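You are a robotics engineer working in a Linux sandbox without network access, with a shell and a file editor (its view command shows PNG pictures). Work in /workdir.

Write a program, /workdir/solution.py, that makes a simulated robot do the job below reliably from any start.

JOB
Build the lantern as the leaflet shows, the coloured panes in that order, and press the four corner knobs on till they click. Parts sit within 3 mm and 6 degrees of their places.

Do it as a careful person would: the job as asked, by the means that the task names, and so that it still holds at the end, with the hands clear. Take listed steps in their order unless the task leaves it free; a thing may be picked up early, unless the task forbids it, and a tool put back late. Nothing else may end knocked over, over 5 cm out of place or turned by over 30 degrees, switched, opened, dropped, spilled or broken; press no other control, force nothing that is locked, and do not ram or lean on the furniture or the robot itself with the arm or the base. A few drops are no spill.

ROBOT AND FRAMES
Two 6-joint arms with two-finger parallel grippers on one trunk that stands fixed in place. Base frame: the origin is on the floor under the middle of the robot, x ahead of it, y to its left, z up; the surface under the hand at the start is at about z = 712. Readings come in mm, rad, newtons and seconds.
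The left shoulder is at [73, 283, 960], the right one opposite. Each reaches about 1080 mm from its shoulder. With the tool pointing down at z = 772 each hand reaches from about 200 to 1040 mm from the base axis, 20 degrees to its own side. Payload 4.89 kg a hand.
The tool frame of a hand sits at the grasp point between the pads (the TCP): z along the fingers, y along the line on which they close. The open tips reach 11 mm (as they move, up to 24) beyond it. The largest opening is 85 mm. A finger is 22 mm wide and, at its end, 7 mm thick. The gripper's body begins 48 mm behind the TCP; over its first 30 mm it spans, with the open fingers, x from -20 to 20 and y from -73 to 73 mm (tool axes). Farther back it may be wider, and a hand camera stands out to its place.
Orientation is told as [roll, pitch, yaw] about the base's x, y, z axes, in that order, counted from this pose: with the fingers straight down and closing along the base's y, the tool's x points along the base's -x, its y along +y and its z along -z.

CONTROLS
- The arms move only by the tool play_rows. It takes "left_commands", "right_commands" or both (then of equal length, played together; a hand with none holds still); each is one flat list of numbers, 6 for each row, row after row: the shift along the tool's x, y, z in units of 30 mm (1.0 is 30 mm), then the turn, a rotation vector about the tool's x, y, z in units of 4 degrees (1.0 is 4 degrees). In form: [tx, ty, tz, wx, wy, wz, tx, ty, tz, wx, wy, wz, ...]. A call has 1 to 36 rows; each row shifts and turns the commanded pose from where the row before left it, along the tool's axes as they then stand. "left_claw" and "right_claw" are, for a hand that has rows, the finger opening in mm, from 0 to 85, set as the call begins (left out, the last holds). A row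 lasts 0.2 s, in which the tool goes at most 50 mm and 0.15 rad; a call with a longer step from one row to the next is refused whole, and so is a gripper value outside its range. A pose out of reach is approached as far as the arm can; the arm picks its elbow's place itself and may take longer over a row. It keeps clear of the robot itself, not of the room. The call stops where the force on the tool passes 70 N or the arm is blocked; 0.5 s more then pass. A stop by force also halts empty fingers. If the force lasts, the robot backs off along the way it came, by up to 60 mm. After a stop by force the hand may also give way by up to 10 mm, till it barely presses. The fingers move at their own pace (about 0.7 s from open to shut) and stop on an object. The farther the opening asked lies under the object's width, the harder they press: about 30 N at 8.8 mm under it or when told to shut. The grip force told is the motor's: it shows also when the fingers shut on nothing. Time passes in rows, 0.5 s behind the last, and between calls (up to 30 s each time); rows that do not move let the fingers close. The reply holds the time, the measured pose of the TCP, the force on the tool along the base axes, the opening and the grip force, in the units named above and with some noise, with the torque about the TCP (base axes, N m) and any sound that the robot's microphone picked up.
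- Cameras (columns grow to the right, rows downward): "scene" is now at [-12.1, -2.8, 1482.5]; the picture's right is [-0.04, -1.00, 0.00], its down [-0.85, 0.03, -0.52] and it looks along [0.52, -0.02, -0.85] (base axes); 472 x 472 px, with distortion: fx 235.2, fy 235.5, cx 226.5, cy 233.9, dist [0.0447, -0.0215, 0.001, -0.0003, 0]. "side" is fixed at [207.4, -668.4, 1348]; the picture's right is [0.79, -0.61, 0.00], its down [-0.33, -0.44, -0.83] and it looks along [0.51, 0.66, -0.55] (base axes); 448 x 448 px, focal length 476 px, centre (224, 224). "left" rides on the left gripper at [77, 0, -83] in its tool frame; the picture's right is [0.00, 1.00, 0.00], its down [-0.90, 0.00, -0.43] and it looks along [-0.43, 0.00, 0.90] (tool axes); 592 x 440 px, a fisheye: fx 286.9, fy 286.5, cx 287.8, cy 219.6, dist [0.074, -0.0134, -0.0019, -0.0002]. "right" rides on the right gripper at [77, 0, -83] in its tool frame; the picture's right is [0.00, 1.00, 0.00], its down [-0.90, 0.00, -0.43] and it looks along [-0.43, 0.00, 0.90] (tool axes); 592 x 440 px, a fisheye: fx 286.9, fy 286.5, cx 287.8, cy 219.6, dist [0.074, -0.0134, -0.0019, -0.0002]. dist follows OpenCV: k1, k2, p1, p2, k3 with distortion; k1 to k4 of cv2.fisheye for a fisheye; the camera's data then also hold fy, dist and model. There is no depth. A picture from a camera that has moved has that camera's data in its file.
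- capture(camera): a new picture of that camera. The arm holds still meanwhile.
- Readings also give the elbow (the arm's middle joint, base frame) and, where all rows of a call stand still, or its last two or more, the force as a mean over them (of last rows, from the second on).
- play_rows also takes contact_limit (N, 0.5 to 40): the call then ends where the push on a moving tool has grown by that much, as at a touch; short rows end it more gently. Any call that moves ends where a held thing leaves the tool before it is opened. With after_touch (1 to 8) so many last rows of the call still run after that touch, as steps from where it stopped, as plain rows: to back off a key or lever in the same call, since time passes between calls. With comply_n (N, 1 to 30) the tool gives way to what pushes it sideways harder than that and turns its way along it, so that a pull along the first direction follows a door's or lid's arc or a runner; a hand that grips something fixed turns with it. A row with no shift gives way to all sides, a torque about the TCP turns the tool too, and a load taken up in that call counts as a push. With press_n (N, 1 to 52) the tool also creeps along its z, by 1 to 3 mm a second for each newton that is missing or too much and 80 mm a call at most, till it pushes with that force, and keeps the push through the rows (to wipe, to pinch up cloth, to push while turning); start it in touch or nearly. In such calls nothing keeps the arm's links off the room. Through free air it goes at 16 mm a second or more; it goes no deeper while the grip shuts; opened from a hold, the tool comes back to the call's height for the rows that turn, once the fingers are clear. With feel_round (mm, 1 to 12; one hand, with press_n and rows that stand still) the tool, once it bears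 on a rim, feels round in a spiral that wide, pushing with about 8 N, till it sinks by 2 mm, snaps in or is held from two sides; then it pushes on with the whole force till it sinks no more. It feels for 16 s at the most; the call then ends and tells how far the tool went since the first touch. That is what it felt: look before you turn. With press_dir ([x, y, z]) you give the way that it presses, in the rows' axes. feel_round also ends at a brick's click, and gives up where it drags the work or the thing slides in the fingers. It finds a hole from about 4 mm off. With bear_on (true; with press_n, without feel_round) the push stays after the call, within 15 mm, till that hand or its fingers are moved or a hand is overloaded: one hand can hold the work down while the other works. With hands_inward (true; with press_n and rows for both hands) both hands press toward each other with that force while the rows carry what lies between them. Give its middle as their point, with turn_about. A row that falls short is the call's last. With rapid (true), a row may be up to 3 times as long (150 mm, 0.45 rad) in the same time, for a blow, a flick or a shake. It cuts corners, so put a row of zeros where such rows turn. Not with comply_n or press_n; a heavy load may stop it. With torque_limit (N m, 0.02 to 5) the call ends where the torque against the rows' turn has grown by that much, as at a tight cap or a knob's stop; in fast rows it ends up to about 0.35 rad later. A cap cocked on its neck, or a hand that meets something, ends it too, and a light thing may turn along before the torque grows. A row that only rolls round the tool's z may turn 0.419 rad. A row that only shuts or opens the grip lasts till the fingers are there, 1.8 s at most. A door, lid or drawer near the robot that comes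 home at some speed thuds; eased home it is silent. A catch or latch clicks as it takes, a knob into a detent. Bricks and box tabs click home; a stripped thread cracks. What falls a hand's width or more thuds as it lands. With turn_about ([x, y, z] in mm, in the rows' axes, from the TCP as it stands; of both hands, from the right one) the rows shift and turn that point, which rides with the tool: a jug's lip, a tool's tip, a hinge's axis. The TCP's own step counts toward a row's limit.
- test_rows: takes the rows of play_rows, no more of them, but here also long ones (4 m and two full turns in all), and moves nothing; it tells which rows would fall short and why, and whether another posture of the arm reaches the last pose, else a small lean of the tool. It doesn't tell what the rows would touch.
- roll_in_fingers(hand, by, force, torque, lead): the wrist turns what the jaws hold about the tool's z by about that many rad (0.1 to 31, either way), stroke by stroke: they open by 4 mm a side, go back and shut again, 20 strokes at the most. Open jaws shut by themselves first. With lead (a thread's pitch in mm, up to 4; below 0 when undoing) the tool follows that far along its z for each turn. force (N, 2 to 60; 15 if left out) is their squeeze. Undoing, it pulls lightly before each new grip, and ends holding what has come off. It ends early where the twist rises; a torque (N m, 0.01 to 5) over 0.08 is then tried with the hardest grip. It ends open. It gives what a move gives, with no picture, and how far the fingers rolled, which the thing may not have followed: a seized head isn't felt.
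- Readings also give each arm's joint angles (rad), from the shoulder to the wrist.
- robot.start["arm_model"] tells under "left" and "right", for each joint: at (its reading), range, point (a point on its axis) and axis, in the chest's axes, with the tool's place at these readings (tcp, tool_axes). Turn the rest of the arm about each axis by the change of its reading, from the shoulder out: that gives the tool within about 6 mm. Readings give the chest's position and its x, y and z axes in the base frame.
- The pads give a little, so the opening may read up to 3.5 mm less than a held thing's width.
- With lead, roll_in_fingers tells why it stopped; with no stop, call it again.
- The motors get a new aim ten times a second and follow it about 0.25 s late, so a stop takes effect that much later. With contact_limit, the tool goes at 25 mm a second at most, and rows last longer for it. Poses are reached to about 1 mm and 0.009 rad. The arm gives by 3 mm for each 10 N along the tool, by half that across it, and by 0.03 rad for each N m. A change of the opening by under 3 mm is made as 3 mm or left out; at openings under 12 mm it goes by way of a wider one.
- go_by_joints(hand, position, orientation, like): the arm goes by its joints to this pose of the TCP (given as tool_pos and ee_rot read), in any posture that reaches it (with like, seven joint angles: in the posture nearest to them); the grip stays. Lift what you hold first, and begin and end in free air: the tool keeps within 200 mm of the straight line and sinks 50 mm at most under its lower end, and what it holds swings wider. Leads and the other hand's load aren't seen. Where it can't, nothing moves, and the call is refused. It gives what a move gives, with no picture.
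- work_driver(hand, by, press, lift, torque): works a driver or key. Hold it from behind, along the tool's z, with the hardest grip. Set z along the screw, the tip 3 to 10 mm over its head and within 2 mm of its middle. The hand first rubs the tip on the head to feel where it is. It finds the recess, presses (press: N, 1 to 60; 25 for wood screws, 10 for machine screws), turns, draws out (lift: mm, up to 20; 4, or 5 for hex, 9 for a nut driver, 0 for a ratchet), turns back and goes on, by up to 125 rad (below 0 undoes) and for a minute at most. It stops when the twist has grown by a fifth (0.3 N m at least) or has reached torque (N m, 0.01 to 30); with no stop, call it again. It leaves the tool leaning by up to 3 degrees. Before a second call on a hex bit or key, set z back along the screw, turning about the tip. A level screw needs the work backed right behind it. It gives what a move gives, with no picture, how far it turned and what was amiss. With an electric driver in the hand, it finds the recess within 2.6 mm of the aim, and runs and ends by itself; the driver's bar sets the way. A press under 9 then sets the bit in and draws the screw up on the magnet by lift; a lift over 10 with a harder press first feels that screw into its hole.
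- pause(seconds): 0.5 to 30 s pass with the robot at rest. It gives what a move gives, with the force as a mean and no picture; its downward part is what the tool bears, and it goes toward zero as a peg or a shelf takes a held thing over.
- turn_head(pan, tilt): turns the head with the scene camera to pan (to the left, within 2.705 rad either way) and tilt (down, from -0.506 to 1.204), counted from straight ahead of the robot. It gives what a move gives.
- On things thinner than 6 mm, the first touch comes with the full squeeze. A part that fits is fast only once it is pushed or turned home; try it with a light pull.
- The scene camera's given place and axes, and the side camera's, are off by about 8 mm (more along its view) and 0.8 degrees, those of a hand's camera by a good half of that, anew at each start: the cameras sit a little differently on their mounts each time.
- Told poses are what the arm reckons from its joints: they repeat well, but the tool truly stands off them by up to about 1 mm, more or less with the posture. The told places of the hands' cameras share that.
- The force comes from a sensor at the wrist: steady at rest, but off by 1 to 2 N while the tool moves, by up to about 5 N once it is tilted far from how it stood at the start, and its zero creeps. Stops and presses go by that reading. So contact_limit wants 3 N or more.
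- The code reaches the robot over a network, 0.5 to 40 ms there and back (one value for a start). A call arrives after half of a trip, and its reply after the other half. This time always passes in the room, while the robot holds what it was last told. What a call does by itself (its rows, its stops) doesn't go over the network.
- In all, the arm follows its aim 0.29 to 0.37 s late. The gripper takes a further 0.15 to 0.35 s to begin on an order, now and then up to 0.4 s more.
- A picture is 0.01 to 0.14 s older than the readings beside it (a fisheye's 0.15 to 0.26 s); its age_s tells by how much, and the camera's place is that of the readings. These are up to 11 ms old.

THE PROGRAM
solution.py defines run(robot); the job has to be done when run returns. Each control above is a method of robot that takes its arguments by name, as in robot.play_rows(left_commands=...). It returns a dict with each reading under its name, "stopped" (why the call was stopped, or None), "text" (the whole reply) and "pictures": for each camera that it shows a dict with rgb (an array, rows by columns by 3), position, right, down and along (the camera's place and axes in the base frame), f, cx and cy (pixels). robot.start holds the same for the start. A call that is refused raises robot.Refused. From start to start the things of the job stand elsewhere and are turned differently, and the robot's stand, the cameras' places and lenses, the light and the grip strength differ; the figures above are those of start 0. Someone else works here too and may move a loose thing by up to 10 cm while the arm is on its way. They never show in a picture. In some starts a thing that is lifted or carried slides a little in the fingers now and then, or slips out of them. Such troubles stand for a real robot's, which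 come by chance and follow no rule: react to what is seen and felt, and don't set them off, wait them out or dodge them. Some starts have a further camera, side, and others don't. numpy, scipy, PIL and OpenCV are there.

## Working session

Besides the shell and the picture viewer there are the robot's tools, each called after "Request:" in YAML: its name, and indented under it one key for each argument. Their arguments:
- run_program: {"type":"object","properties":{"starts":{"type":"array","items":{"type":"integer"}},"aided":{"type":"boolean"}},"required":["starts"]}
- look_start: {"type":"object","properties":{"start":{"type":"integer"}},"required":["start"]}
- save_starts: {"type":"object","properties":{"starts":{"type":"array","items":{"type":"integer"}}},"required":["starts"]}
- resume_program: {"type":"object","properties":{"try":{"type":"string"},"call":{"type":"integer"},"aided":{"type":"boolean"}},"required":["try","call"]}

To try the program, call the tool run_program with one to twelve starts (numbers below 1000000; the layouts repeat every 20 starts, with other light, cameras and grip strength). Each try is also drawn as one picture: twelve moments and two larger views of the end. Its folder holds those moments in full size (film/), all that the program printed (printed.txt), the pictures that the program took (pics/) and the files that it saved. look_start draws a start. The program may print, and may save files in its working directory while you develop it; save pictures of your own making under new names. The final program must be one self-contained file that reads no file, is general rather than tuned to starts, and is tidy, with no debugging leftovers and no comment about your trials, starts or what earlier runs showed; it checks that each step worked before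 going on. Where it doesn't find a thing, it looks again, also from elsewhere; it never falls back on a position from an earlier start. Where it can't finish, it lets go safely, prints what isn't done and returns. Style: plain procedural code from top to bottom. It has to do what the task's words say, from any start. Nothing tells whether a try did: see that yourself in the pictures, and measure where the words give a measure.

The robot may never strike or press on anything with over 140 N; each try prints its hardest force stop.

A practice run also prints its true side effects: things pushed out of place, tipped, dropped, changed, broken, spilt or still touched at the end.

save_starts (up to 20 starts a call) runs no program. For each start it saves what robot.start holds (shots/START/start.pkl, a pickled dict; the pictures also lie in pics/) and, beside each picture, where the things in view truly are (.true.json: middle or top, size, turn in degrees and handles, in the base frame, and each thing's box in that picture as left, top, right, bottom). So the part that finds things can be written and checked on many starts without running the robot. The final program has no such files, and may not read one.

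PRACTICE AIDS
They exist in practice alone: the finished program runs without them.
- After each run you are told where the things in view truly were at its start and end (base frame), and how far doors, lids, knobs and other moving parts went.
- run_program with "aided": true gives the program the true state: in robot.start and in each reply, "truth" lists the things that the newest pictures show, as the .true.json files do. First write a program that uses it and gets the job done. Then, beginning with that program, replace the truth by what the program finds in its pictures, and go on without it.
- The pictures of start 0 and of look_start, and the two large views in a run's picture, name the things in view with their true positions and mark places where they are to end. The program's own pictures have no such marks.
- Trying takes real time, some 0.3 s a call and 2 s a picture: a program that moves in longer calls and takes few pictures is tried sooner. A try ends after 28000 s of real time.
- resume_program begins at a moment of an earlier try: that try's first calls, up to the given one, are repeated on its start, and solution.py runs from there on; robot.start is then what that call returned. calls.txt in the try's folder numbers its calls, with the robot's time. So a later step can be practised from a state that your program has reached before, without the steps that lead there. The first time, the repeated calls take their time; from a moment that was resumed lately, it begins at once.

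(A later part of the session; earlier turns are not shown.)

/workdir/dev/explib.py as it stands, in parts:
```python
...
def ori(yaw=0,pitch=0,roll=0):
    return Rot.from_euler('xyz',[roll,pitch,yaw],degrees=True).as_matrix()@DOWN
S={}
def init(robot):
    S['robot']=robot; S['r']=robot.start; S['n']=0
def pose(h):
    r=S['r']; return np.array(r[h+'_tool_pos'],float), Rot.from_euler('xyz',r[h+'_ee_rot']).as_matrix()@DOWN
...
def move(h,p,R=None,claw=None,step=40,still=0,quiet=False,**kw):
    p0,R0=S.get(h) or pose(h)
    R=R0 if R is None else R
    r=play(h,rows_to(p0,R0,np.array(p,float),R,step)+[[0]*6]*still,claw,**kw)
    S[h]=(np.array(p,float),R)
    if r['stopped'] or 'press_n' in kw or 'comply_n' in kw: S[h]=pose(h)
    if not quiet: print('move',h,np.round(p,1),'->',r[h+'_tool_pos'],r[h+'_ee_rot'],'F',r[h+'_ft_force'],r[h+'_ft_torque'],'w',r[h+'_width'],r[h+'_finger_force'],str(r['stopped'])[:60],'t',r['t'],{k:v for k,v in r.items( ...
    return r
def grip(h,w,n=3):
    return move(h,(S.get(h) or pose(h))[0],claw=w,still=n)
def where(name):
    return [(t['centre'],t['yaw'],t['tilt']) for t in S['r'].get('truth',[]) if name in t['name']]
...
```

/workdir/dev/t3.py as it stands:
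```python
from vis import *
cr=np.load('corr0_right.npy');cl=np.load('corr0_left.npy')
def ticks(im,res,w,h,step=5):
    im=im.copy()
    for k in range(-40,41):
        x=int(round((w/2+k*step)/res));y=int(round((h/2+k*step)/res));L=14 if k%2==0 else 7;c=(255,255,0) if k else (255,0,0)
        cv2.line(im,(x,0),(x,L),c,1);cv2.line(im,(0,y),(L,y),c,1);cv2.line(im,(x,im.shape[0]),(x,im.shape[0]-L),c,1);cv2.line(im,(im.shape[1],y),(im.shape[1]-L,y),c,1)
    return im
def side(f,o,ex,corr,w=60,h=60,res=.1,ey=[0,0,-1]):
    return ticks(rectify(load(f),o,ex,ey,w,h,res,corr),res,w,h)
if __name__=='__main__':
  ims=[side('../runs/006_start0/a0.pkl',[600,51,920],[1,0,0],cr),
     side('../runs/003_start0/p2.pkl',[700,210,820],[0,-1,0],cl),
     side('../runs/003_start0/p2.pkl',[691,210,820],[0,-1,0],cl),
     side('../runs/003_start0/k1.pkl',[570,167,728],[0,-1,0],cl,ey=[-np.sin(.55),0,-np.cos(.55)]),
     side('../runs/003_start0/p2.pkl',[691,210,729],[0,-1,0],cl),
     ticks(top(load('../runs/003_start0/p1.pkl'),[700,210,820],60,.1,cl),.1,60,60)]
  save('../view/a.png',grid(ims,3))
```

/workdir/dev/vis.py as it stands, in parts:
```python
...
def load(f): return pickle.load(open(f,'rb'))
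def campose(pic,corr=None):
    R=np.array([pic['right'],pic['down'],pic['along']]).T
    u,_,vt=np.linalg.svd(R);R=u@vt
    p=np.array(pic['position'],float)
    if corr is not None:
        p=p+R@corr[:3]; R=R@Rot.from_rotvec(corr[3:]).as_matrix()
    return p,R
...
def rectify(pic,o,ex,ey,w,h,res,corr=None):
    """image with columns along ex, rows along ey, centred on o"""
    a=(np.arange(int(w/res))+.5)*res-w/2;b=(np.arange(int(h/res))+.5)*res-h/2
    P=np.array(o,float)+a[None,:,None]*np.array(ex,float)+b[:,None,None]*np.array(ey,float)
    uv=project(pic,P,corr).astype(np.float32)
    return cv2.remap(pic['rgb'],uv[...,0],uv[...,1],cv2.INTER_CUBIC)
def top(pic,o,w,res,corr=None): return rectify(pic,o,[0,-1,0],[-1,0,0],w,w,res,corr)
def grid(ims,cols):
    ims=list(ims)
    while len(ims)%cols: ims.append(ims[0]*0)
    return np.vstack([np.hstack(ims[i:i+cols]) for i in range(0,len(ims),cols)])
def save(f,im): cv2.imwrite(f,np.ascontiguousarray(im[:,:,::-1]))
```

View /workdir/view/c.png

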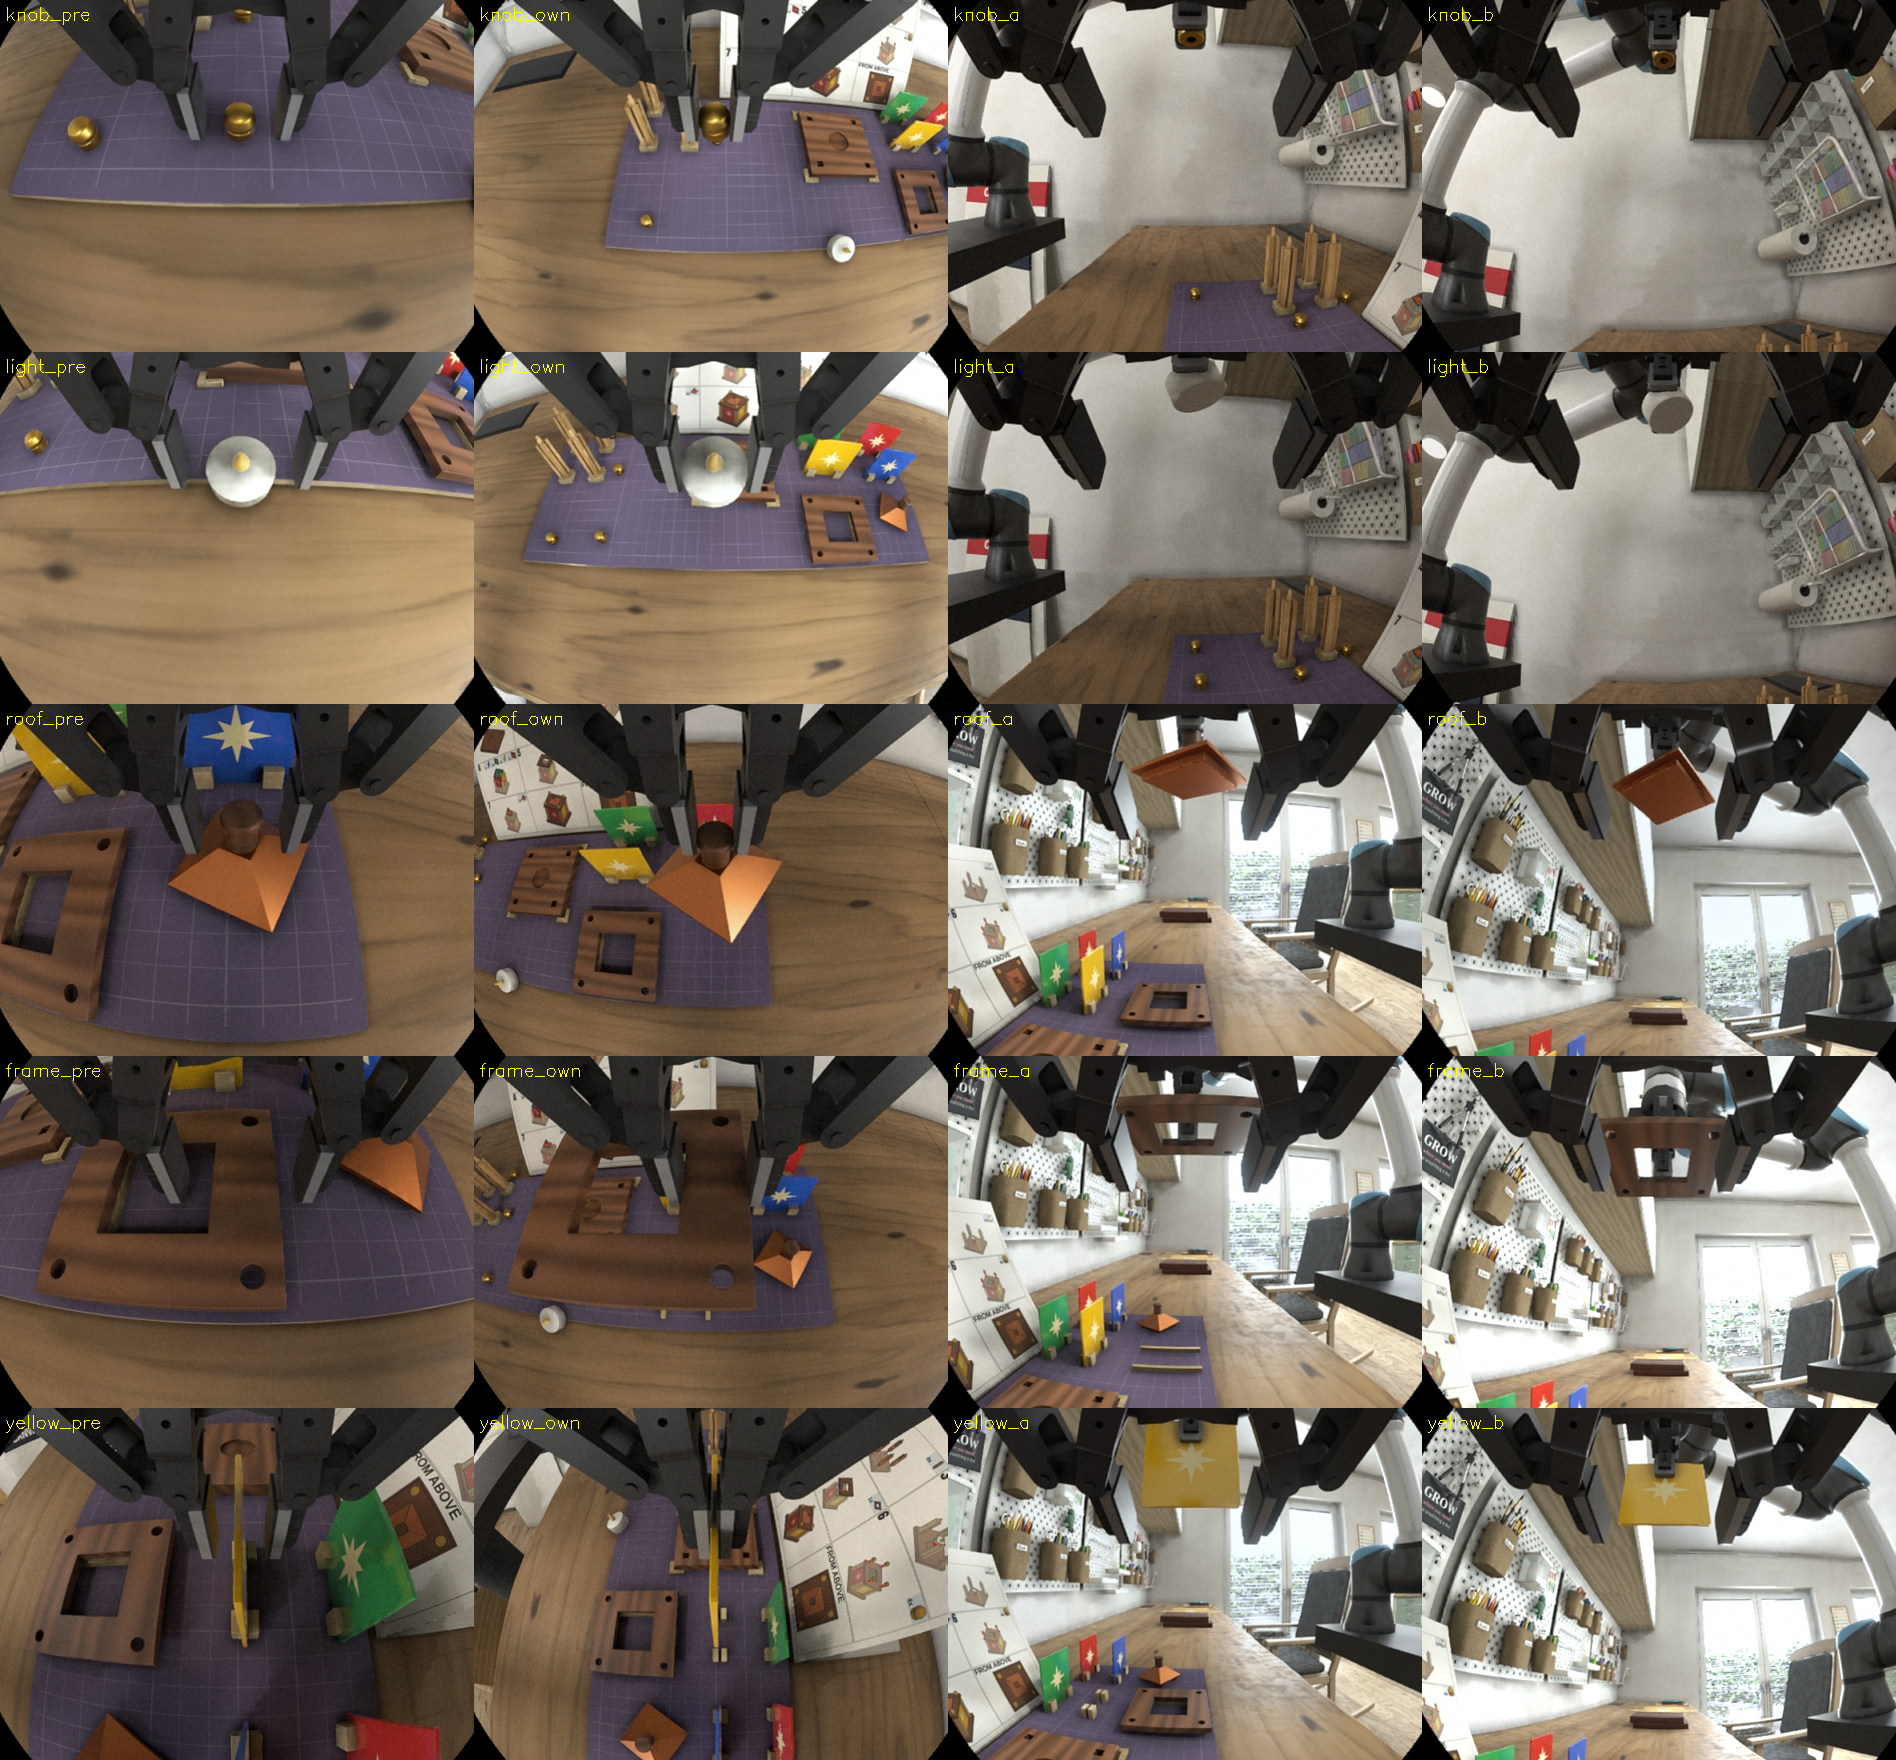

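```bash
cd /workdir
cat > dev/exp7.py <<'E'
def near(name,p):
    w=where(name)
    return min(w,key=lambda t:np.linalg.norm(np.array(t[0])-p)) if w else None
def trial(h,name,p,R,w,B):
    p=np.array(p,float)
    move(h,[p[0],p[1],940],R,claw=w,quiet=True)
    S['r']['truth']=robot_.capture(camera=h)['truth']
    t=near(name,p); 
    if name in('knob','light','roof'):
        if np.hypot(*(np.array(t[0])-p)[:2])>2: print('MOVED',name,p,t)
        p[:2]=t[0][:2]
    move(h,[p[0],p[1],p[2]+30],quiet=True)
    r=move(h,p,step=10,contact_limit=12,quiet=True)
    log=[]
    def note(r):
        q=pose(h)[0];t=near(name,q)
        log.append((tuple(int(round(v)) for v in np.array(t[0])-q),int(t[1]),t[2],r[h+'_width']) if t else None)
        if r['stopped']: log.append(r['stopped'][:150])
    note(move(h,p,claw=0,still=3,quiet=True)); ff=S['r'][h+'_finger_force']
    note(move(h,p+[0,0,30],step=10,quiet=True))
    note(move(h,[p[0],p[1],960],quiet=True))
    for q in ([B[0],B[1],960],[B[0],B[1],900],[B[0]-100,B[1],960],[p[0],p[1],960]):
        note(move(h,q,quiet=True))
    note(move(h,p+[0,0,35],quiet=True))
    o=[log[0]]
    for i,(a,b) in enumerate(zip(log[:-1],log[1:])):
        if isinstance(b,str) or isinstance(a,str) or a is None or b is None or np.abs(np.subtract(a[0],b[0])).max()>1 or abs(a[2]-b[2])>1 or abs(a[1]-b[1])>1: o.append((i+1,b))
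    print(name,ff,o)
    move(h,p,step=5,contact_limit=6,quiet=True)
    move(h,pose(h)[0],claw=w,still=3,quiet=True)
    move(h,[p[0],p[1],960],quiet=True)
def run(robot):
    global robot_
    robot_=robot
    init(robot)
    f=np.array(where('frame')[0][0]);B=f+[115,170,0]
    kn=sorted([np.array(t[0]) for t in where('knob') if t[2]==0],key=lambda c:c[0]+(1000 if abs(c[1]-B[1])<60 else 0))[:2];li=np.array(where('light')[0][0]);ro=np.array(where('roof')[0][0])
    move('right',[500,-500,1000],quiet=True)
    for k in kn: 
        if k[0]<B[0]-70: trial('left','knob',k+[0,0,17],ori(0,0),40,B)
    if li[0]<B[0]-70: trial('left','light',li+[0,0,13],ori(0,0),60,B)
    trial('left','post',[B[0]-5,B[1]+260,810],ori(0,0),40,B)
    trial('left','post',[B[0]-5,B[1]+330,810],ori(0,0),40,B)
    move('left',[500,400,1000],quiet=True)
    trial('right','roof',ro+[0,0,28],ori(0,0),40,B)
    trial('right','frame',f+[0,-43,19],ori(0,0),55,B)
    trial('right','yellow',[B[0]+4,B[1]-170,805],ori(90,0),25,B)
    trial('right','blue',[B[0]+4,B[1]-305,805],ori(90,0),25,B)
E
cat dev/explib.py dev/exp7.py > solution.py
cd dev; cat > t4.py <<'E'
from t3 import *
R='../runs/007_start0/'
def facing(f,o,corr,w,res):
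    pic=load(f);p,Rm=campose(pic,corr);d=np.array(o)-p;d/=np.linalg.norm(d);ex=np.cross(d,[0,0,1.]);ex/=np.linalg.norm(ex);ey=np.cross(d,ex)
    print(f,'elev',np.degrees(np.arcsin(d[2])))
    return ticks(rectify(pic,o,ex,ey,w,w,res,corr),res,w,w)
ims=[facing(R+'knob_a.pkl',[560,40,1023],cr,60,.1),
 ticks(top(load(R+'knob_b.pkl'),[560,60,1083],60,.1,cr),.1,60,60),
 facing(R+'light_a.pkl',[560,40,1027],cr,60,.1),
 facing(R+'roof_a.pkl',[558,-60,1018],cl,120,.2),
 ticks(top(load(R+'roof_b.pkl'),[558,-80,1062],120,.2,cl),.2,120,120),
 facing('../runs/003_start0/r1.pkl',[627,-359,744],cr,120,.2),
 ticks(top(load('../runs/003_start0/f0.pkl'),[590,-220,735],150,.25,cr),.25,150,150),
 ticks(top(load(R+'frame_b.pkl'),[561,-125,1082.5],150,.25,cl),.25,150,150),
 facing(R+'frame_a.pkl',[590,-220,722],cl,120,.2)]
save('../view/a.png',grid(ims,3))
E
python3 t4.py
```

```text
../runs/007_start0/knob_a.pkl elev 35.82644930217668
../runs/007_start0/light_a.pkl elev 36.94900792321537
../runs/007_start0/roof_a.pkl elev 30.562362225860756
../runs/003_start0/r1.pkl elev -35.38546281364422
../runs/007_start0/frame_a.pkl elev -30.349296206772546
```

View /workdir/view/a.png

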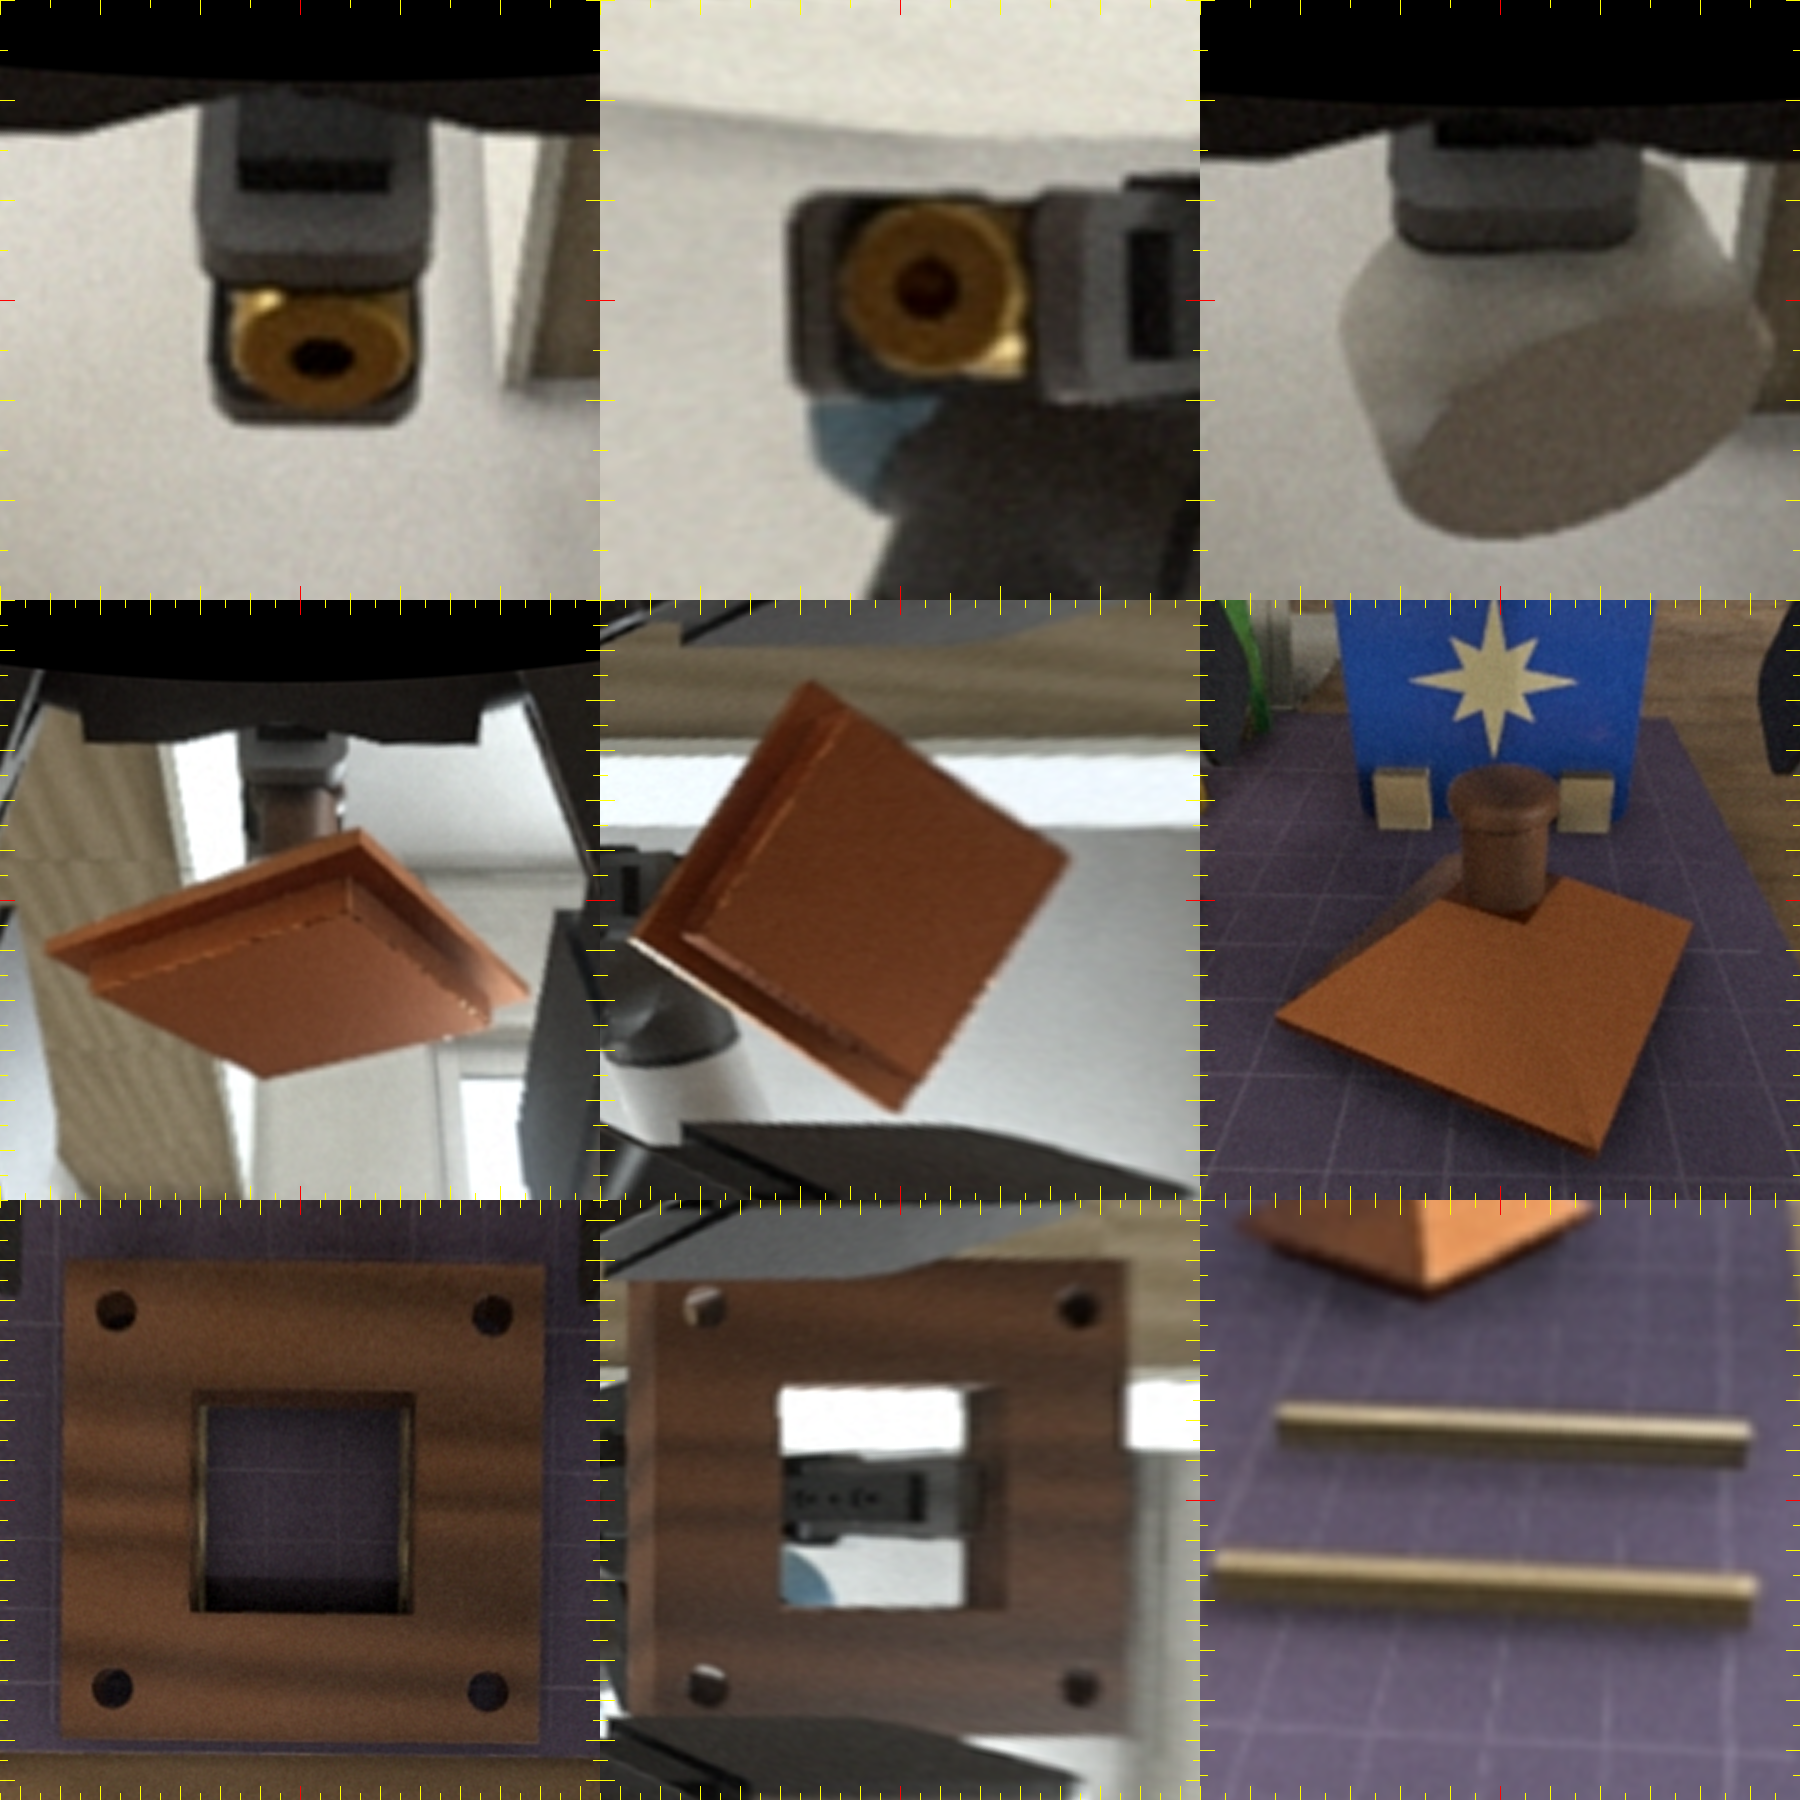

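Request:
run_program:
  starts: [1,2,3,4,5,6]
  aided: true

```text
start 1: the program ran to its end; ended at 173 s after 107 calls; force stops 0; side effects: lantern light broken; picture: runs/008_start1/film.png
truly, at the start (base frame, mm): grooved lantern post middle [825.0, 280.0, 778.0], turned -90.0 degrees; grooved lantern post middle [825.0, 210.0, 778.0], turned -90.0 degrees; grooved lantern post middle [750.0, 280.0, 778.0], turned 0.0 degrees; grooved lantern post middle [750.0, 210.0, 778.0], turned 0.0 degrees; red resin pane middle [829.0, -355.0, 763.0], turned -90.0 degrees; yellow resin pane middle [759.0, -220.0, 763.0], turned -90.0 degrees; green resin pane middle [829.0, -220.0, 763.0], turned -90.0 degrees; blue resin pane middle [759.0, -355.0, 763.0], turned -90.0 degrees; battery tea light middle [674.0, 60.0, 736.0], turned 113.0 degrees; lantern top frame middle [640.0, -220.0, 730.0], turned -90.0 degrees; copper lantern roof middle [561.0, -432.0, 742.0], turned 109.0 degrees; corner knob middle [688.0, 345.0, 722.0], turned 148.0 degrees; corner knob middle [654.0, 8.0, 728.0], turned 59.0 degrees; corner knob middle [706.0, 158.0, 728.0], turned 29.0 degrees; corner knob middle [590.0, -21.0, 728.0], turned -2.0 degrees; lantern base middle [755.0, -50.0, 726.0], turned -90.0 degrees
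truly, at the end (base frame, mm): grooved lantern post middle [825.0, 280.0, 778.0], turned -90.0 degrees; grooved lantern post middle [825.0, 210.0, 778.0], turned -90.0 degrees; grooved lantern post middle [751.0, 280.0, 778.0], turned 0.0 degrees; grooved lantern post middle [750.0, 210.0, 778.0], turned 0.0 degrees; red resin pane middle [829.0, -355.0, 763.0], turned -90.0 degrees; yellow resin pane middle [762.0, -220.0, 763.0], turned -90.0 degrees; green resin pane middle [829.0, -220.0, 763.0], turned -90.0 degrees; blue resin pane middle [762.0, -355.0, 763.0], turned -90.0 degrees; battery tea light middle [674.0, 60.0, 736.0], turned 113.0 degrees; lantern top frame middle [640.0, -219.0, 730.0], turned -90.0 degrees; copper lantern roof middle [559.0, -433.0, 742.0], turned 107.0 degrees; corner knob middle [688.0, 345.0, 722.0], turned 148.0 degrees; corner knob middle [654.0, 8.0, 728.0], turned 59.0 degrees; corner knob middle [706.0, 158.0, 728.0], turned 29.0 degrees; corner knob middle [590.0, -21.0, 728.0], turned -2.0 degrees; coloured pencil middle [1060.0, -363.0, 1020.0], turned -167.0 degrees
truly, parts that move: left desk unit top drawer slides from 0 (shut) to 313 (open) mm: 0 at the start, 0 to 0 on the way, 0 at the end; middle desk unit top drawer slides from 0 (shut) to 313 (open) mm: 0 at the start, 0 to 0 on the way, 0 at the end
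light 38.6 [((0, -1, -13), 113, 0, 34.8)]
post 38.9 [((1, -1, -32), 0, 0, 18.0)]
post 38.4 [((1, 0, -31), 0, 0, 18.0), (3, ((0, -2, -32), 0, 0, 18.0))]
roof 39.2 [((-1, 0, -29), 107, 8, 19.6)]
frame 38.8 [((0, 44, -18), -90, 0, 32.0)]
yellow 33.1 [((-1, 0, -42), -90, 0, 2.8)]
blue 33.3 [((0, 0, -43), -90, 0, 2.8)]

start 2: the program ran to its end; ended at 212 s after 137 calls; force stops 0; side effects: none; picture: runs/008_start2/film.png
truly, at the start (base frame, mm): grooved lantern post middle [775.0, 180.0, 778.0], turned -90.0 degrees; grooved lantern post middle [775.0, 110.0, 778.0], turned -90.0 degrees; grooved lantern post middle [700.0, 180.0, 778.0], turned 0.0 degrees; grooved lantern post middle [700.0, 110.0, 778.0], turned 0.0 degrees; red resin pane middle [779.0, -455.0, 763.0], turned -90.0 degrees; yellow resin pane middle [709.0, -320.0, 763.0], turned -90.0 degrees; green resin pane middle [779.0, -320.0, 763.0], turned -90.0 degrees; blue resin pane middle [709.0, -455.0, 763.0], turned -90.0 degrees; battery tea light middle [600.0, 208.0, 736.0], turned 41.0 degrees; lantern top frame middle [590.0, -320.0, 730.0], turned -90.0 degrees; copper lantern roof middle [569.0, -471.0, 744.0], turned -172.0 degrees; corner knob middle [657.0, 15.0, 728.0], turned 179.0 degrees; corner knob middle [533.0, 206.0, 728.0], turned -37.0 degrees; corner knob middle [700.0, -22.0, 728.0], turned 68.0 degrees; corner knob middle [628.0, 105.0, 728.0], turned 46.0 degrees; lantern base middle [705.0, -150.0, 726.0], turned -90.0 degrees
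truly, at the end (base frame, mm): grooved lantern post middle [775.0, 180.0, 778.0], turned -90.0 degrees; grooved lantern post middle [775.0, 110.0, 778.0], turned -90.0 degrees; grooved lantern post middle [701.0, 179.0, 778.0], turned 0.0 degrees; grooved lantern post middle [701.0, 110.0, 778.0], turned 0.0 degrees; red resin pane middle [779.0, -455.0, 763.0], turned -90.0 degrees; yellow resin pane middle [708.0, -323.0, 763.0], turned -90.0 degrees; green resin pane middle [779.0, -320.0, 763.0], turned -90.0 degrees; blue resin pane middle [712.0, -455.0, 763.0], turned -90.0 degrees; battery tea light middle [600.0, 208.0, 736.0], turned 41.0 degrees; lantern top frame middle [590.0, -319.0, 730.0], turned -90.0 degrees; copper lantern roof middle [569.0, -471.0, 744.0], turned -171.0 degrees; corner knob middle [657.0, 15.0, 728.0], turned 179.0 degrees; corner knob middle [533.0, 204.0, 728.0], turned -36.0 degrees; corner knob middle [700.0, -22.0, 728.0], turned 68.0 degrees; corner knob middle [628.0, 105.0, 728.0], turned 46.0 degrees; coloured pencil middle [1010.0, -463.0, 1020.0], turned -167.0 degrees
truly, parts that move: left desk unit top drawer slides from 0 (shut) to 313 (open) mm: 0 at the start, 0 to 0 on the way, 0 at the end; middle desk unit top drawer slides from 0 (shut) to 313 (open) mm: 0 at the start, 0 to 0 on the way, 0 at the end
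knob 31.0 [((0, 0, -17), -37, 0, 18.3)]
knob 30.8 [((0, 0, -18), 46, 0, 18.9)]
light 31.1 [((0, -1, -14), 41, 0, 37.5)]
post 30.5 [((0, 0, -32), 0, 0, 18.0)]
post 30.6 [((0, 0, -32), 0, 0, 18.0)]
roof 31.0 [((0, 0, -28), -172, 0, 19.2)]
frame 31.0 [((0, 44, -18), -90, 0, 31.9)]
yellow 25.4 [((0, 0, -43), -90, 0, 2.8)]
blue 25.6 [((0, 0, -42), -90, 0, 2.8)]

start 3: the program ran to its end; ended at 213 s after 137 calls; force stops 0; side effects: none; picture: runs/008_start3/film.png
truly, at the start (base frame, mm): grooved lantern post middle [825.0, 130.0, 778.0], turned -90.0 degrees; grooved lantern post middle [825.0, 60.0, 778.0], turned -90.0 degrees; grooved lantern post middle [750.0, 130.0, 778.0], turned 0.0 degrees; grooved lantern post middle [750.0, 60.0, 778.0], turned 0.0 degrees; red resin pane middle [829.0, -505.0, 763.0], turned -90.0 degrees; yellow resin pane middle [759.0, -370.0, 763.0], turned -90.0 degrees; green resin pane middle [829.0, -370.0, 763.0], turned -90.0 degrees; blue resin pane middle [759.0, -505.0, 763.0], turned -90.0 degrees; battery tea light middle [662.0, -91.0, 736.0], turned 157.0 degrees; lantern top frame middle [640.0, -370.0, 730.0], turned -90.0 degrees; copper lantern roof middle [611.0, -493.0, 744.0], turned -56.0 degrees; corner knob middle [869.0, 156.0, 722.0], turned 13.0 degrees; corner knob middle [563.0, -40.0, 722.0], turned -178.0 degrees; corner knob middle [564.0, 17.0, 722.0], turned 40.0 degrees; corner knob middle [543.0, -128.0, 722.0], turned -117.0 degrees; lantern project board middle [715.0, -200.0, 724.0], turned -90.0 degrees
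truly, at the end (base frame, mm): grooved lantern post middle [825.0, 130.0, 778.0], turned -90.0 degrees; grooved lantern post middle [825.0, 60.0, 778.0], turned -90.0 degrees; grooved lantern post middle [750.0, 130.0, 778.0], turned 0.0 degrees; grooved lantern post middle [750.0, 60.0, 778.0], turned 0.0 degrees; red resin pane middle [829.0, -505.0, 763.0], turned -90.0 degrees; yellow resin pane middle [759.0, -370.0, 763.0], turned -90.0 degrees; green resin pane middle [829.0, -370.0, 763.0], turned -90.0 degrees; blue resin pane middle [762.0, -506.0, 763.0], turned -90.0 degrees; battery tea light middle [621.0, -40.0, 736.0], turned 147.0 degrees; lantern top frame middle [640.0, -368.0, 730.0], turned -90.0 degrees; copper lantern roof middle [611.0, -493.0, 744.0], turned -56.0 degrees; corner knob middle [869.0, 156.0, 722.0], turned 13.0 degrees; corner knob middle [535.0, -18.0, 722.0], turned -171.0 degrees; corner knob middle [564.0, 17.0, 722.0], turned 40.0 degrees; corner knob middle [502.0, -114.0, 722.0], turned -118.0 degrees; jute pouch middle [1085.0, -542.0, 1022.0], turned -90.0 degrees
truly, parts that move: middle desk unit top drawer slides from 0 (shut) to 313 (open) mm: 0 at the start, 0 to 0 on the way, 0 at the end; left desk unit top drawer slides from 0 (shut) to 313 (open) mm: 0 at the start, 0 to 0 on the way, 0 at the end
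knob 32.5 [((0, 0, -17), -117, 0, 18.8)]
knob 32.6 [((1, 0, -16), -178, 0, 18.8), (3, ((1, 0, -16), -171, 1, 18.5))]
light 32.5 [((0, 0, -13), 157, 0, 37.6), (6, ((0, 0, -14), 157, 0, 37.6))]
post 25.9 [((25, -30, -31), 0, 0, 0.0), (1, ((24, -30, -61), 0, 0, 0.0)), (2, ((25, -30, -181), 0, 0, 0.0)), (3, ((21, 229, -181), 0, 0, 0.0)), (4, ((21, 229, -123), 0, 0, 0.0)), (5, ((120, 228, -182), 0, 0, 0.0)), (6, ((25, -31, -180), 0, 0, 0.0)), (7, ((25, -30, -66), 0, 0, 0.0))]
post 26.6 [((24, -30, -30), 0, 0, 0.0), (1, ((25, -30, -60), 0, 0, 0.0)), (2, ((24, -31, -180), 0, 0, 0.0)), (3, ((20, 229, -183), 0, 0, 0.0)), (4, ((20, 230, -124), 0, 0, 0.0)), (5, ((120, 229, -183), 0, 0, 0.0)), (6, ((23, -30, -180), 0, 0, 0.0)), (7, ((23, -30, -65), 0, 0, 0.0))]
roof 32.5 [((1, 0, -28), -56, 0, 19.1)]
frame 33.2 [((1, 44, -18), -90, 0, 32.0), (6, ((0, 45, -20), -90, 0, 32.0))]
yellow 28.3 [((0, 0, -42), -90, 0, 2.6)]
blue 27.6 [((0, 0, -42), -90, 1, 2.6)]

start 4: the program ran to its end; ended at 193 s after 122 calls; force stops 0; side effects: none; picture: runs/008_start4/film.png
truly, at the start (base frame, mm): grooved lantern post middle [675.0, 280.0, 778.0], turned -90.0 degrees; grooved lantern post middle [675.0, 210.0, 778.0], turned -90.0 degrees; grooved lantern post middle [600.0, 280.0, 778.0], turned 0.0 degrees; grooved lantern post middle [600.0, 210.0, 778.0], turned 0.0 degrees; red resin pane middle [679.0, -355.0, 763.0], turned -90.0 degrees; yellow resin pane middle [609.0, -220.0, 763.0], turned -90.0 degrees; green resin pane middle [679.0, -220.0, 763.0], turned -90.0 degrees; blue resin pane middle [609.0, -355.0, 763.0], turned -90.0 degrees; battery tea light middle [437.0, 12.0, 736.0], turned 96.0 degrees; lantern top frame middle [490.0,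 -220.0, 730.0], turned -90.0 degrees; copper lantern roof middle [443.0, -100.0, 744.0], turned 93.0 degrees; corner knob middle [413.0, 327.0, 722.0], turned 60.0 degrees; corner knob middle [597.0, 325.0, 728.0], turned 45.0 degrees; corner knob middle [718.0, 219.0, 722.0], turned 96.0 degrees; corner knob middle [549.0, 203.0, 728.0], turned 112.0 degrees; twine roll middle [923.0, -161.0, 1034.0], turned -90.0 degrees
truly, at the end (base frame, mm): grooved lantern post middle [675.0, 280.0, 778.0], turned -90.0 degrees; grooved lantern post middle [675.0, 210.0, 778.0], turned -90.0 degrees; grooved lantern post middle [601.0, 280.0, 778.0], turned 0.0 degrees; grooved lantern post middle [601.0, 210.0, 778.0], turned 0.0 degrees; red resin pane middle [681.0, -355.0, 763.0], turned -90.0 degrees; yellow resin pane middle [610.0, -220.0, 763.0], turned -90.0 degrees; green resin pane middle [681.0, -220.0, 763.0], turned -90.0 degrees; blue resin pane middle [610.0, -355.0, 763.0], turned -90.0 degrees; battery tea light middle [437.0, 12.0, 736.0], turned 96.0 degrees; lantern top frame middle [490.0, -219.0, 730.0], turned -90.0 degrees; copper lantern roof middle [443.0, -99.0, 744.0], turned 93.0 degrees; corner knob middle [379.0, 392.0, 722.0], turned 51.0 degrees; corner knob middle [597.0, 325.0, 728.0], turned 45.0 degrees; corner knob middle [718.0, 219.0, 722.0], turned 96.0 degrees; corner knob middle [549.0, 203.0, 728.0], turned 112.0 degrees; coloured pencil middle [910.0, -363.0, 1020.0], turned -167.0 degrees
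knob 30.7 [((-34, 65, -17), 51, 0, 0.0), (1, ((-33, 65, -48), 51, 0, 0.0)), (2, ((-34, 65, -238), 51, 0, 0.0)), (3, ((-56, 253, -232), 112, 0, 0.0)), (4, ((-56, 253, -173), 112, 0, 0.0)), (5, ((43, 252, -232), 112, 0, 0.0)), (6, ((-34, 65, -238), 51, 0, 0.0)), (7, ((-34, 65, -53), 51, 0, 0.0))]
light 41.9 [((0, 0, -13), 96, 0, 36.7)]
post 42.9 [((-1, 1, -31), 0, 0, 18.0)]
post 42.1 [((-1, 0, -31), 0, 0, 18.0)]
roof 41.2 [((0, 0, -29), 93, 0, 19.6)]
frame 41.8 [((0, 44, -18), -90, 0, 31.9)]
yellow 36.8 [((0, 0, -43), -90, 0, 2.9)]
blue 35.9 [((-1, 1, -43), -90, 0, 2.9)]

start 5: the program ran to its end; ended at 190 s after 122 calls; force stops 0; side effects: none; picture: runs/008_start5/film.png
truly, at the start (base frame, mm): grooved lantern post middle [775.0, 130.0, 778.0], turned -90.0 degrees; grooved lantern post middle [775.0, 60.0, 778.0], turned -90.0 degrees; grooved lantern post middle [700.0, 130.0, 778.0], turned 0.0 degrees; grooved lantern post middle [700.0, 60.0, 778.0], turned 0.0 degrees; red resin pane middle [779.0, -505.0, 763.0], turned -90.0 degrees; yellow resin pane middle [709.0, -370.0, 763.0], turned -90.0 degrees; green resin pane middle [779.0, -370.0, 763.0], turned -90.0 degrees; blue resin pane middle [709.0, -505.0, 763.0], turned -90.0 degrees; battery tea light middle [614.0, -45.0, 736.0], turned 59.0 degrees; lantern top frame middle [590.0, -370.0, 730.0], turned -90.0 degrees; copper lantern roof middle [510.0, -220.0, 742.0], turned 33.0 degrees; corner knob middle [658.0, 167.0, 728.0], turned 70.0 degrees; corner knob middle [511.0, 129.0, 722.0], turned -44.0 degrees; corner knob middle [615.0, -174.0, 728.0], turned -77.0 degrees; corner knob middle [743.0, -57.0, 728.0], turned 38.0 degrees; lantern base middle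 [705.0, -200.0, 726.0], turned -90.0 degrees
truly, at the end (base frame, mm): grooved lantern post middle [775.0, 130.0, 778.0], turned -90.0 degrees; grooved lantern post middle [775.0, 60.0, 778.0], turned -90.0 degrees; grooved lantern post middle [700.0, 91.0, 771.0], turned 0.0 degrees; grooved lantern post middle [700.0, 46.0, 779.0], turned 0.0 degrees; red resin pane middle [781.0, -505.0, 763.0], turned -90.0 degrees; yellow resin pane middle [708.0, -368.0, 763.0], turned -90.0 degrees; green resin pane middle [781.0, -370.0, 763.0], turned -90.0 degrees; blue resin pane middle [710.0, -505.0, 763.0], turned -90.0 degrees; battery tea light middle [614.0, -45.0, 736.0], turned 59.0 degrees; lantern top frame middle [590.0, -369.0, 730.0], turned -90.0 degrees; copper lantern roof middle [509.0, -221.0, 742.0], turned 34.0 degrees; corner knob middle [658.0, 167.0, 728.0], turned 70.0 degrees; corner knob middle [512.0, 129.0, 722.0], turned -30.0 degrees; corner knob middle [615.0, -174.0, 728.0], turned -77.0 degrees; corner knob middle [743.0, -57.0, 728.0], turned 38.0 degrees; jute pouch middle [1035.0, -542.0, 1022.0], turned -90.0 degrees
truly, parts that move: left desk unit top drawer slides from 0 (shut) to 313 (open) mm: 0 at the start, 0 to 0 on the way, 0 at the end; middle desk unit top drawer slides from 0 (shut) to 313 (open) mm: 0 at the start, 0 to 0 on the way, 0 at the end
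knob 35.7 [((0, 0, -17), -44, 0, 18.8), (7, ((0, 0, -16), -30, 0, 18.8))]
light 35.8 [((0, 0, -14), 59, 0, 36.8)]
post 36.1 [((0, 0, -32), 0, 0, 18.0)]
post 35.9 [((-1, -1, -32), 0, 0, 18.0)]
roof 35.7 [((1, 0, -28), 34, 8, 19.1)]
frame 35.5 [((1, 44, -18), -90, 0, 31.9)]
yellow 30.6 [((0, 1, -43), -90, 1, 2.9)]
blue 29.9 [((0, 0, -42), -90, 0, 2.9)]

start 6: the program ran to its end; ended at 196 s after 122 calls; force stops 0; side effects: none; picture: runs/008_start6/film.png
truly, at the start (base frame, mm): grooved lantern post middle [675.0, 280.0, 778.0], turned -90.0 degrees; grooved lantern post middle [675.0, 210.0, 778.0], turned -90.0 degrees; grooved lantern post middle [600.0, 280.0, 778.0], turned 0.0 degrees; grooved lantern post middle [600.0, 210.0, 778.0], turned 0.0 degrees; red resin pane middle [679.0, -355.0, 763.0], turned -90.0 degrees; yellow resin pane middle [609.0, -220.0, 763.0], turned -90.0 degrees; green resin pane middle [679.0, -220.0, 763.0], turned -90.0 degrees; blue resin pane middle [609.0, -355.0, 763.0], turned -90.0 degrees; battery tea light middle [465.0, 53.0, 736.0], turned -89.0 degrees; lantern top frame middle [490.0, -220.0, 730.0], turned -90.0 degrees; copper lantern roof middle [451.0, -369.0, 744.0], turned 28.0 degrees; corner knob middle [607.0, 60.0, 728.0], turned 26.0 degrees; corner knob middle [563.0, 170.0, 728.0], turned -50.0 degrees; corner knob middle [506.0, 138.0, 728.0], turned 140.0 degrees; corner knob middle [482.0, -103.0, 728.0], turned 145.0 degrees; twine roll middle [923.0, -161.0, 958.0], turned -90.0 degrees
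truly, at the end (base frame, mm): grooved lantern post middle [675.0, 280.0, 778.0], turned -90.0 degrees; grooved lantern post middle [675.0, 210.0, 778.0], turned -90.0 degrees; grooved lantern post middle [601.0, 280.0, 778.0], turned 0.0 degrees; grooved lantern post middle [599.0, 210.0, 778.0], turned 0.0 degrees; red resin pane middle [679.0, -355.0, 763.0], turned -90.0 degrees; yellow resin pane middle [609.0, -220.0, 763.0], turned -90.0 degrees; green resin pane middle [679.0, -220.0, 763.0], turned -90.0 degrees; blue resin pane middle [609.0, -355.0, 763.0], turned -90.0 degrees; battery tea light middle [466.0, 53.0, 736.0], turned -89.0 degrees; lantern top frame middle [490.0, -219.0, 730.0], turned -90.0 degrees; copper lantern roof middle [451.0, -369.0, 744.0], turned 32.0 degrees; corner knob middle [607.0, 60.0, 728.0], turned 26.0 degrees; corner knob middle [563.0, 170.0, 728.0], turned -50.0 degrees; corner knob middle [506.0, 138.0, 728.0], turned 140.0 degrees; corner knob middle [482.0, -103.0, 728.0], turned 145.0 degrees; jute pouch middle [935.0, -392.0, 1022.0], turned -90.0 degrees
knob 33.7 [((0, 0, -17), 140, 2, 18.9)]
light 33.9 [((0, 0, -14), -89, 0, 37.2)]
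post 34.1 [((0, 0, -31), 0, 0, 18.1)]
post 34.0 [((0, 0, -31), 0, 0, 18.1)]
roof 33.9 [((1, 0, -28), 28, 0, 19.5), (3, ((1, 0, -29), 32, 0, 19.1))]
frame 33.4 [((0, 44, -18), -90, 0, 31.9)]
yellow 28.7 [((0, 0, -42), -90, 0, 2.7)]
blue 28.4 [((0, 0, -43), -90, 0, 2.7), (5, ((0, 0, -49), -90, 0, 2.7))]
```

```bash
cd /workdir
cat > dev/exp8.py <<'E'
def run(robot):
    init(robot)
    f=np.array(where('frame')[0][0]);B=f+[115,170,0]
    li=np.array(where('light')[0][0])
    move('right',[500,-500,1000],quiet=True)
    h='left'
    if B[1]<-150:
        for q in ([543,-128,940],[543,-128,775],[543,-128,960],[755,-200,960],[755,-200,900],[655,-200,960],[543,-128,960],[800,-260,900],[800,-260,820]):
            move(h,q,ori(0,0),claw=40)
    else:
        p=li+[0,0,13]
        move(h,[p[0],p[1],940],claw=60,quiet=True)
        move(h,p+[0,0,30],quiet=True)
        move(h,p,step=10,contact_limit=12)
        grip(h,41);grip(h,36.5)
        move(h,p+[0,0,50]); print(where('light'))
        move(h,p+[0,0,150]); print(where('light'))
        move(h,p+[0,0,20],quiet=True)
        move(h,p,step=5,contact_limit=6)
        grip(h,50)
        move(h,p+[0,0,150],quiet=True)
E
cat dev/explib.py dev/exp8.py > solution.py
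```

```text
(no output)
```

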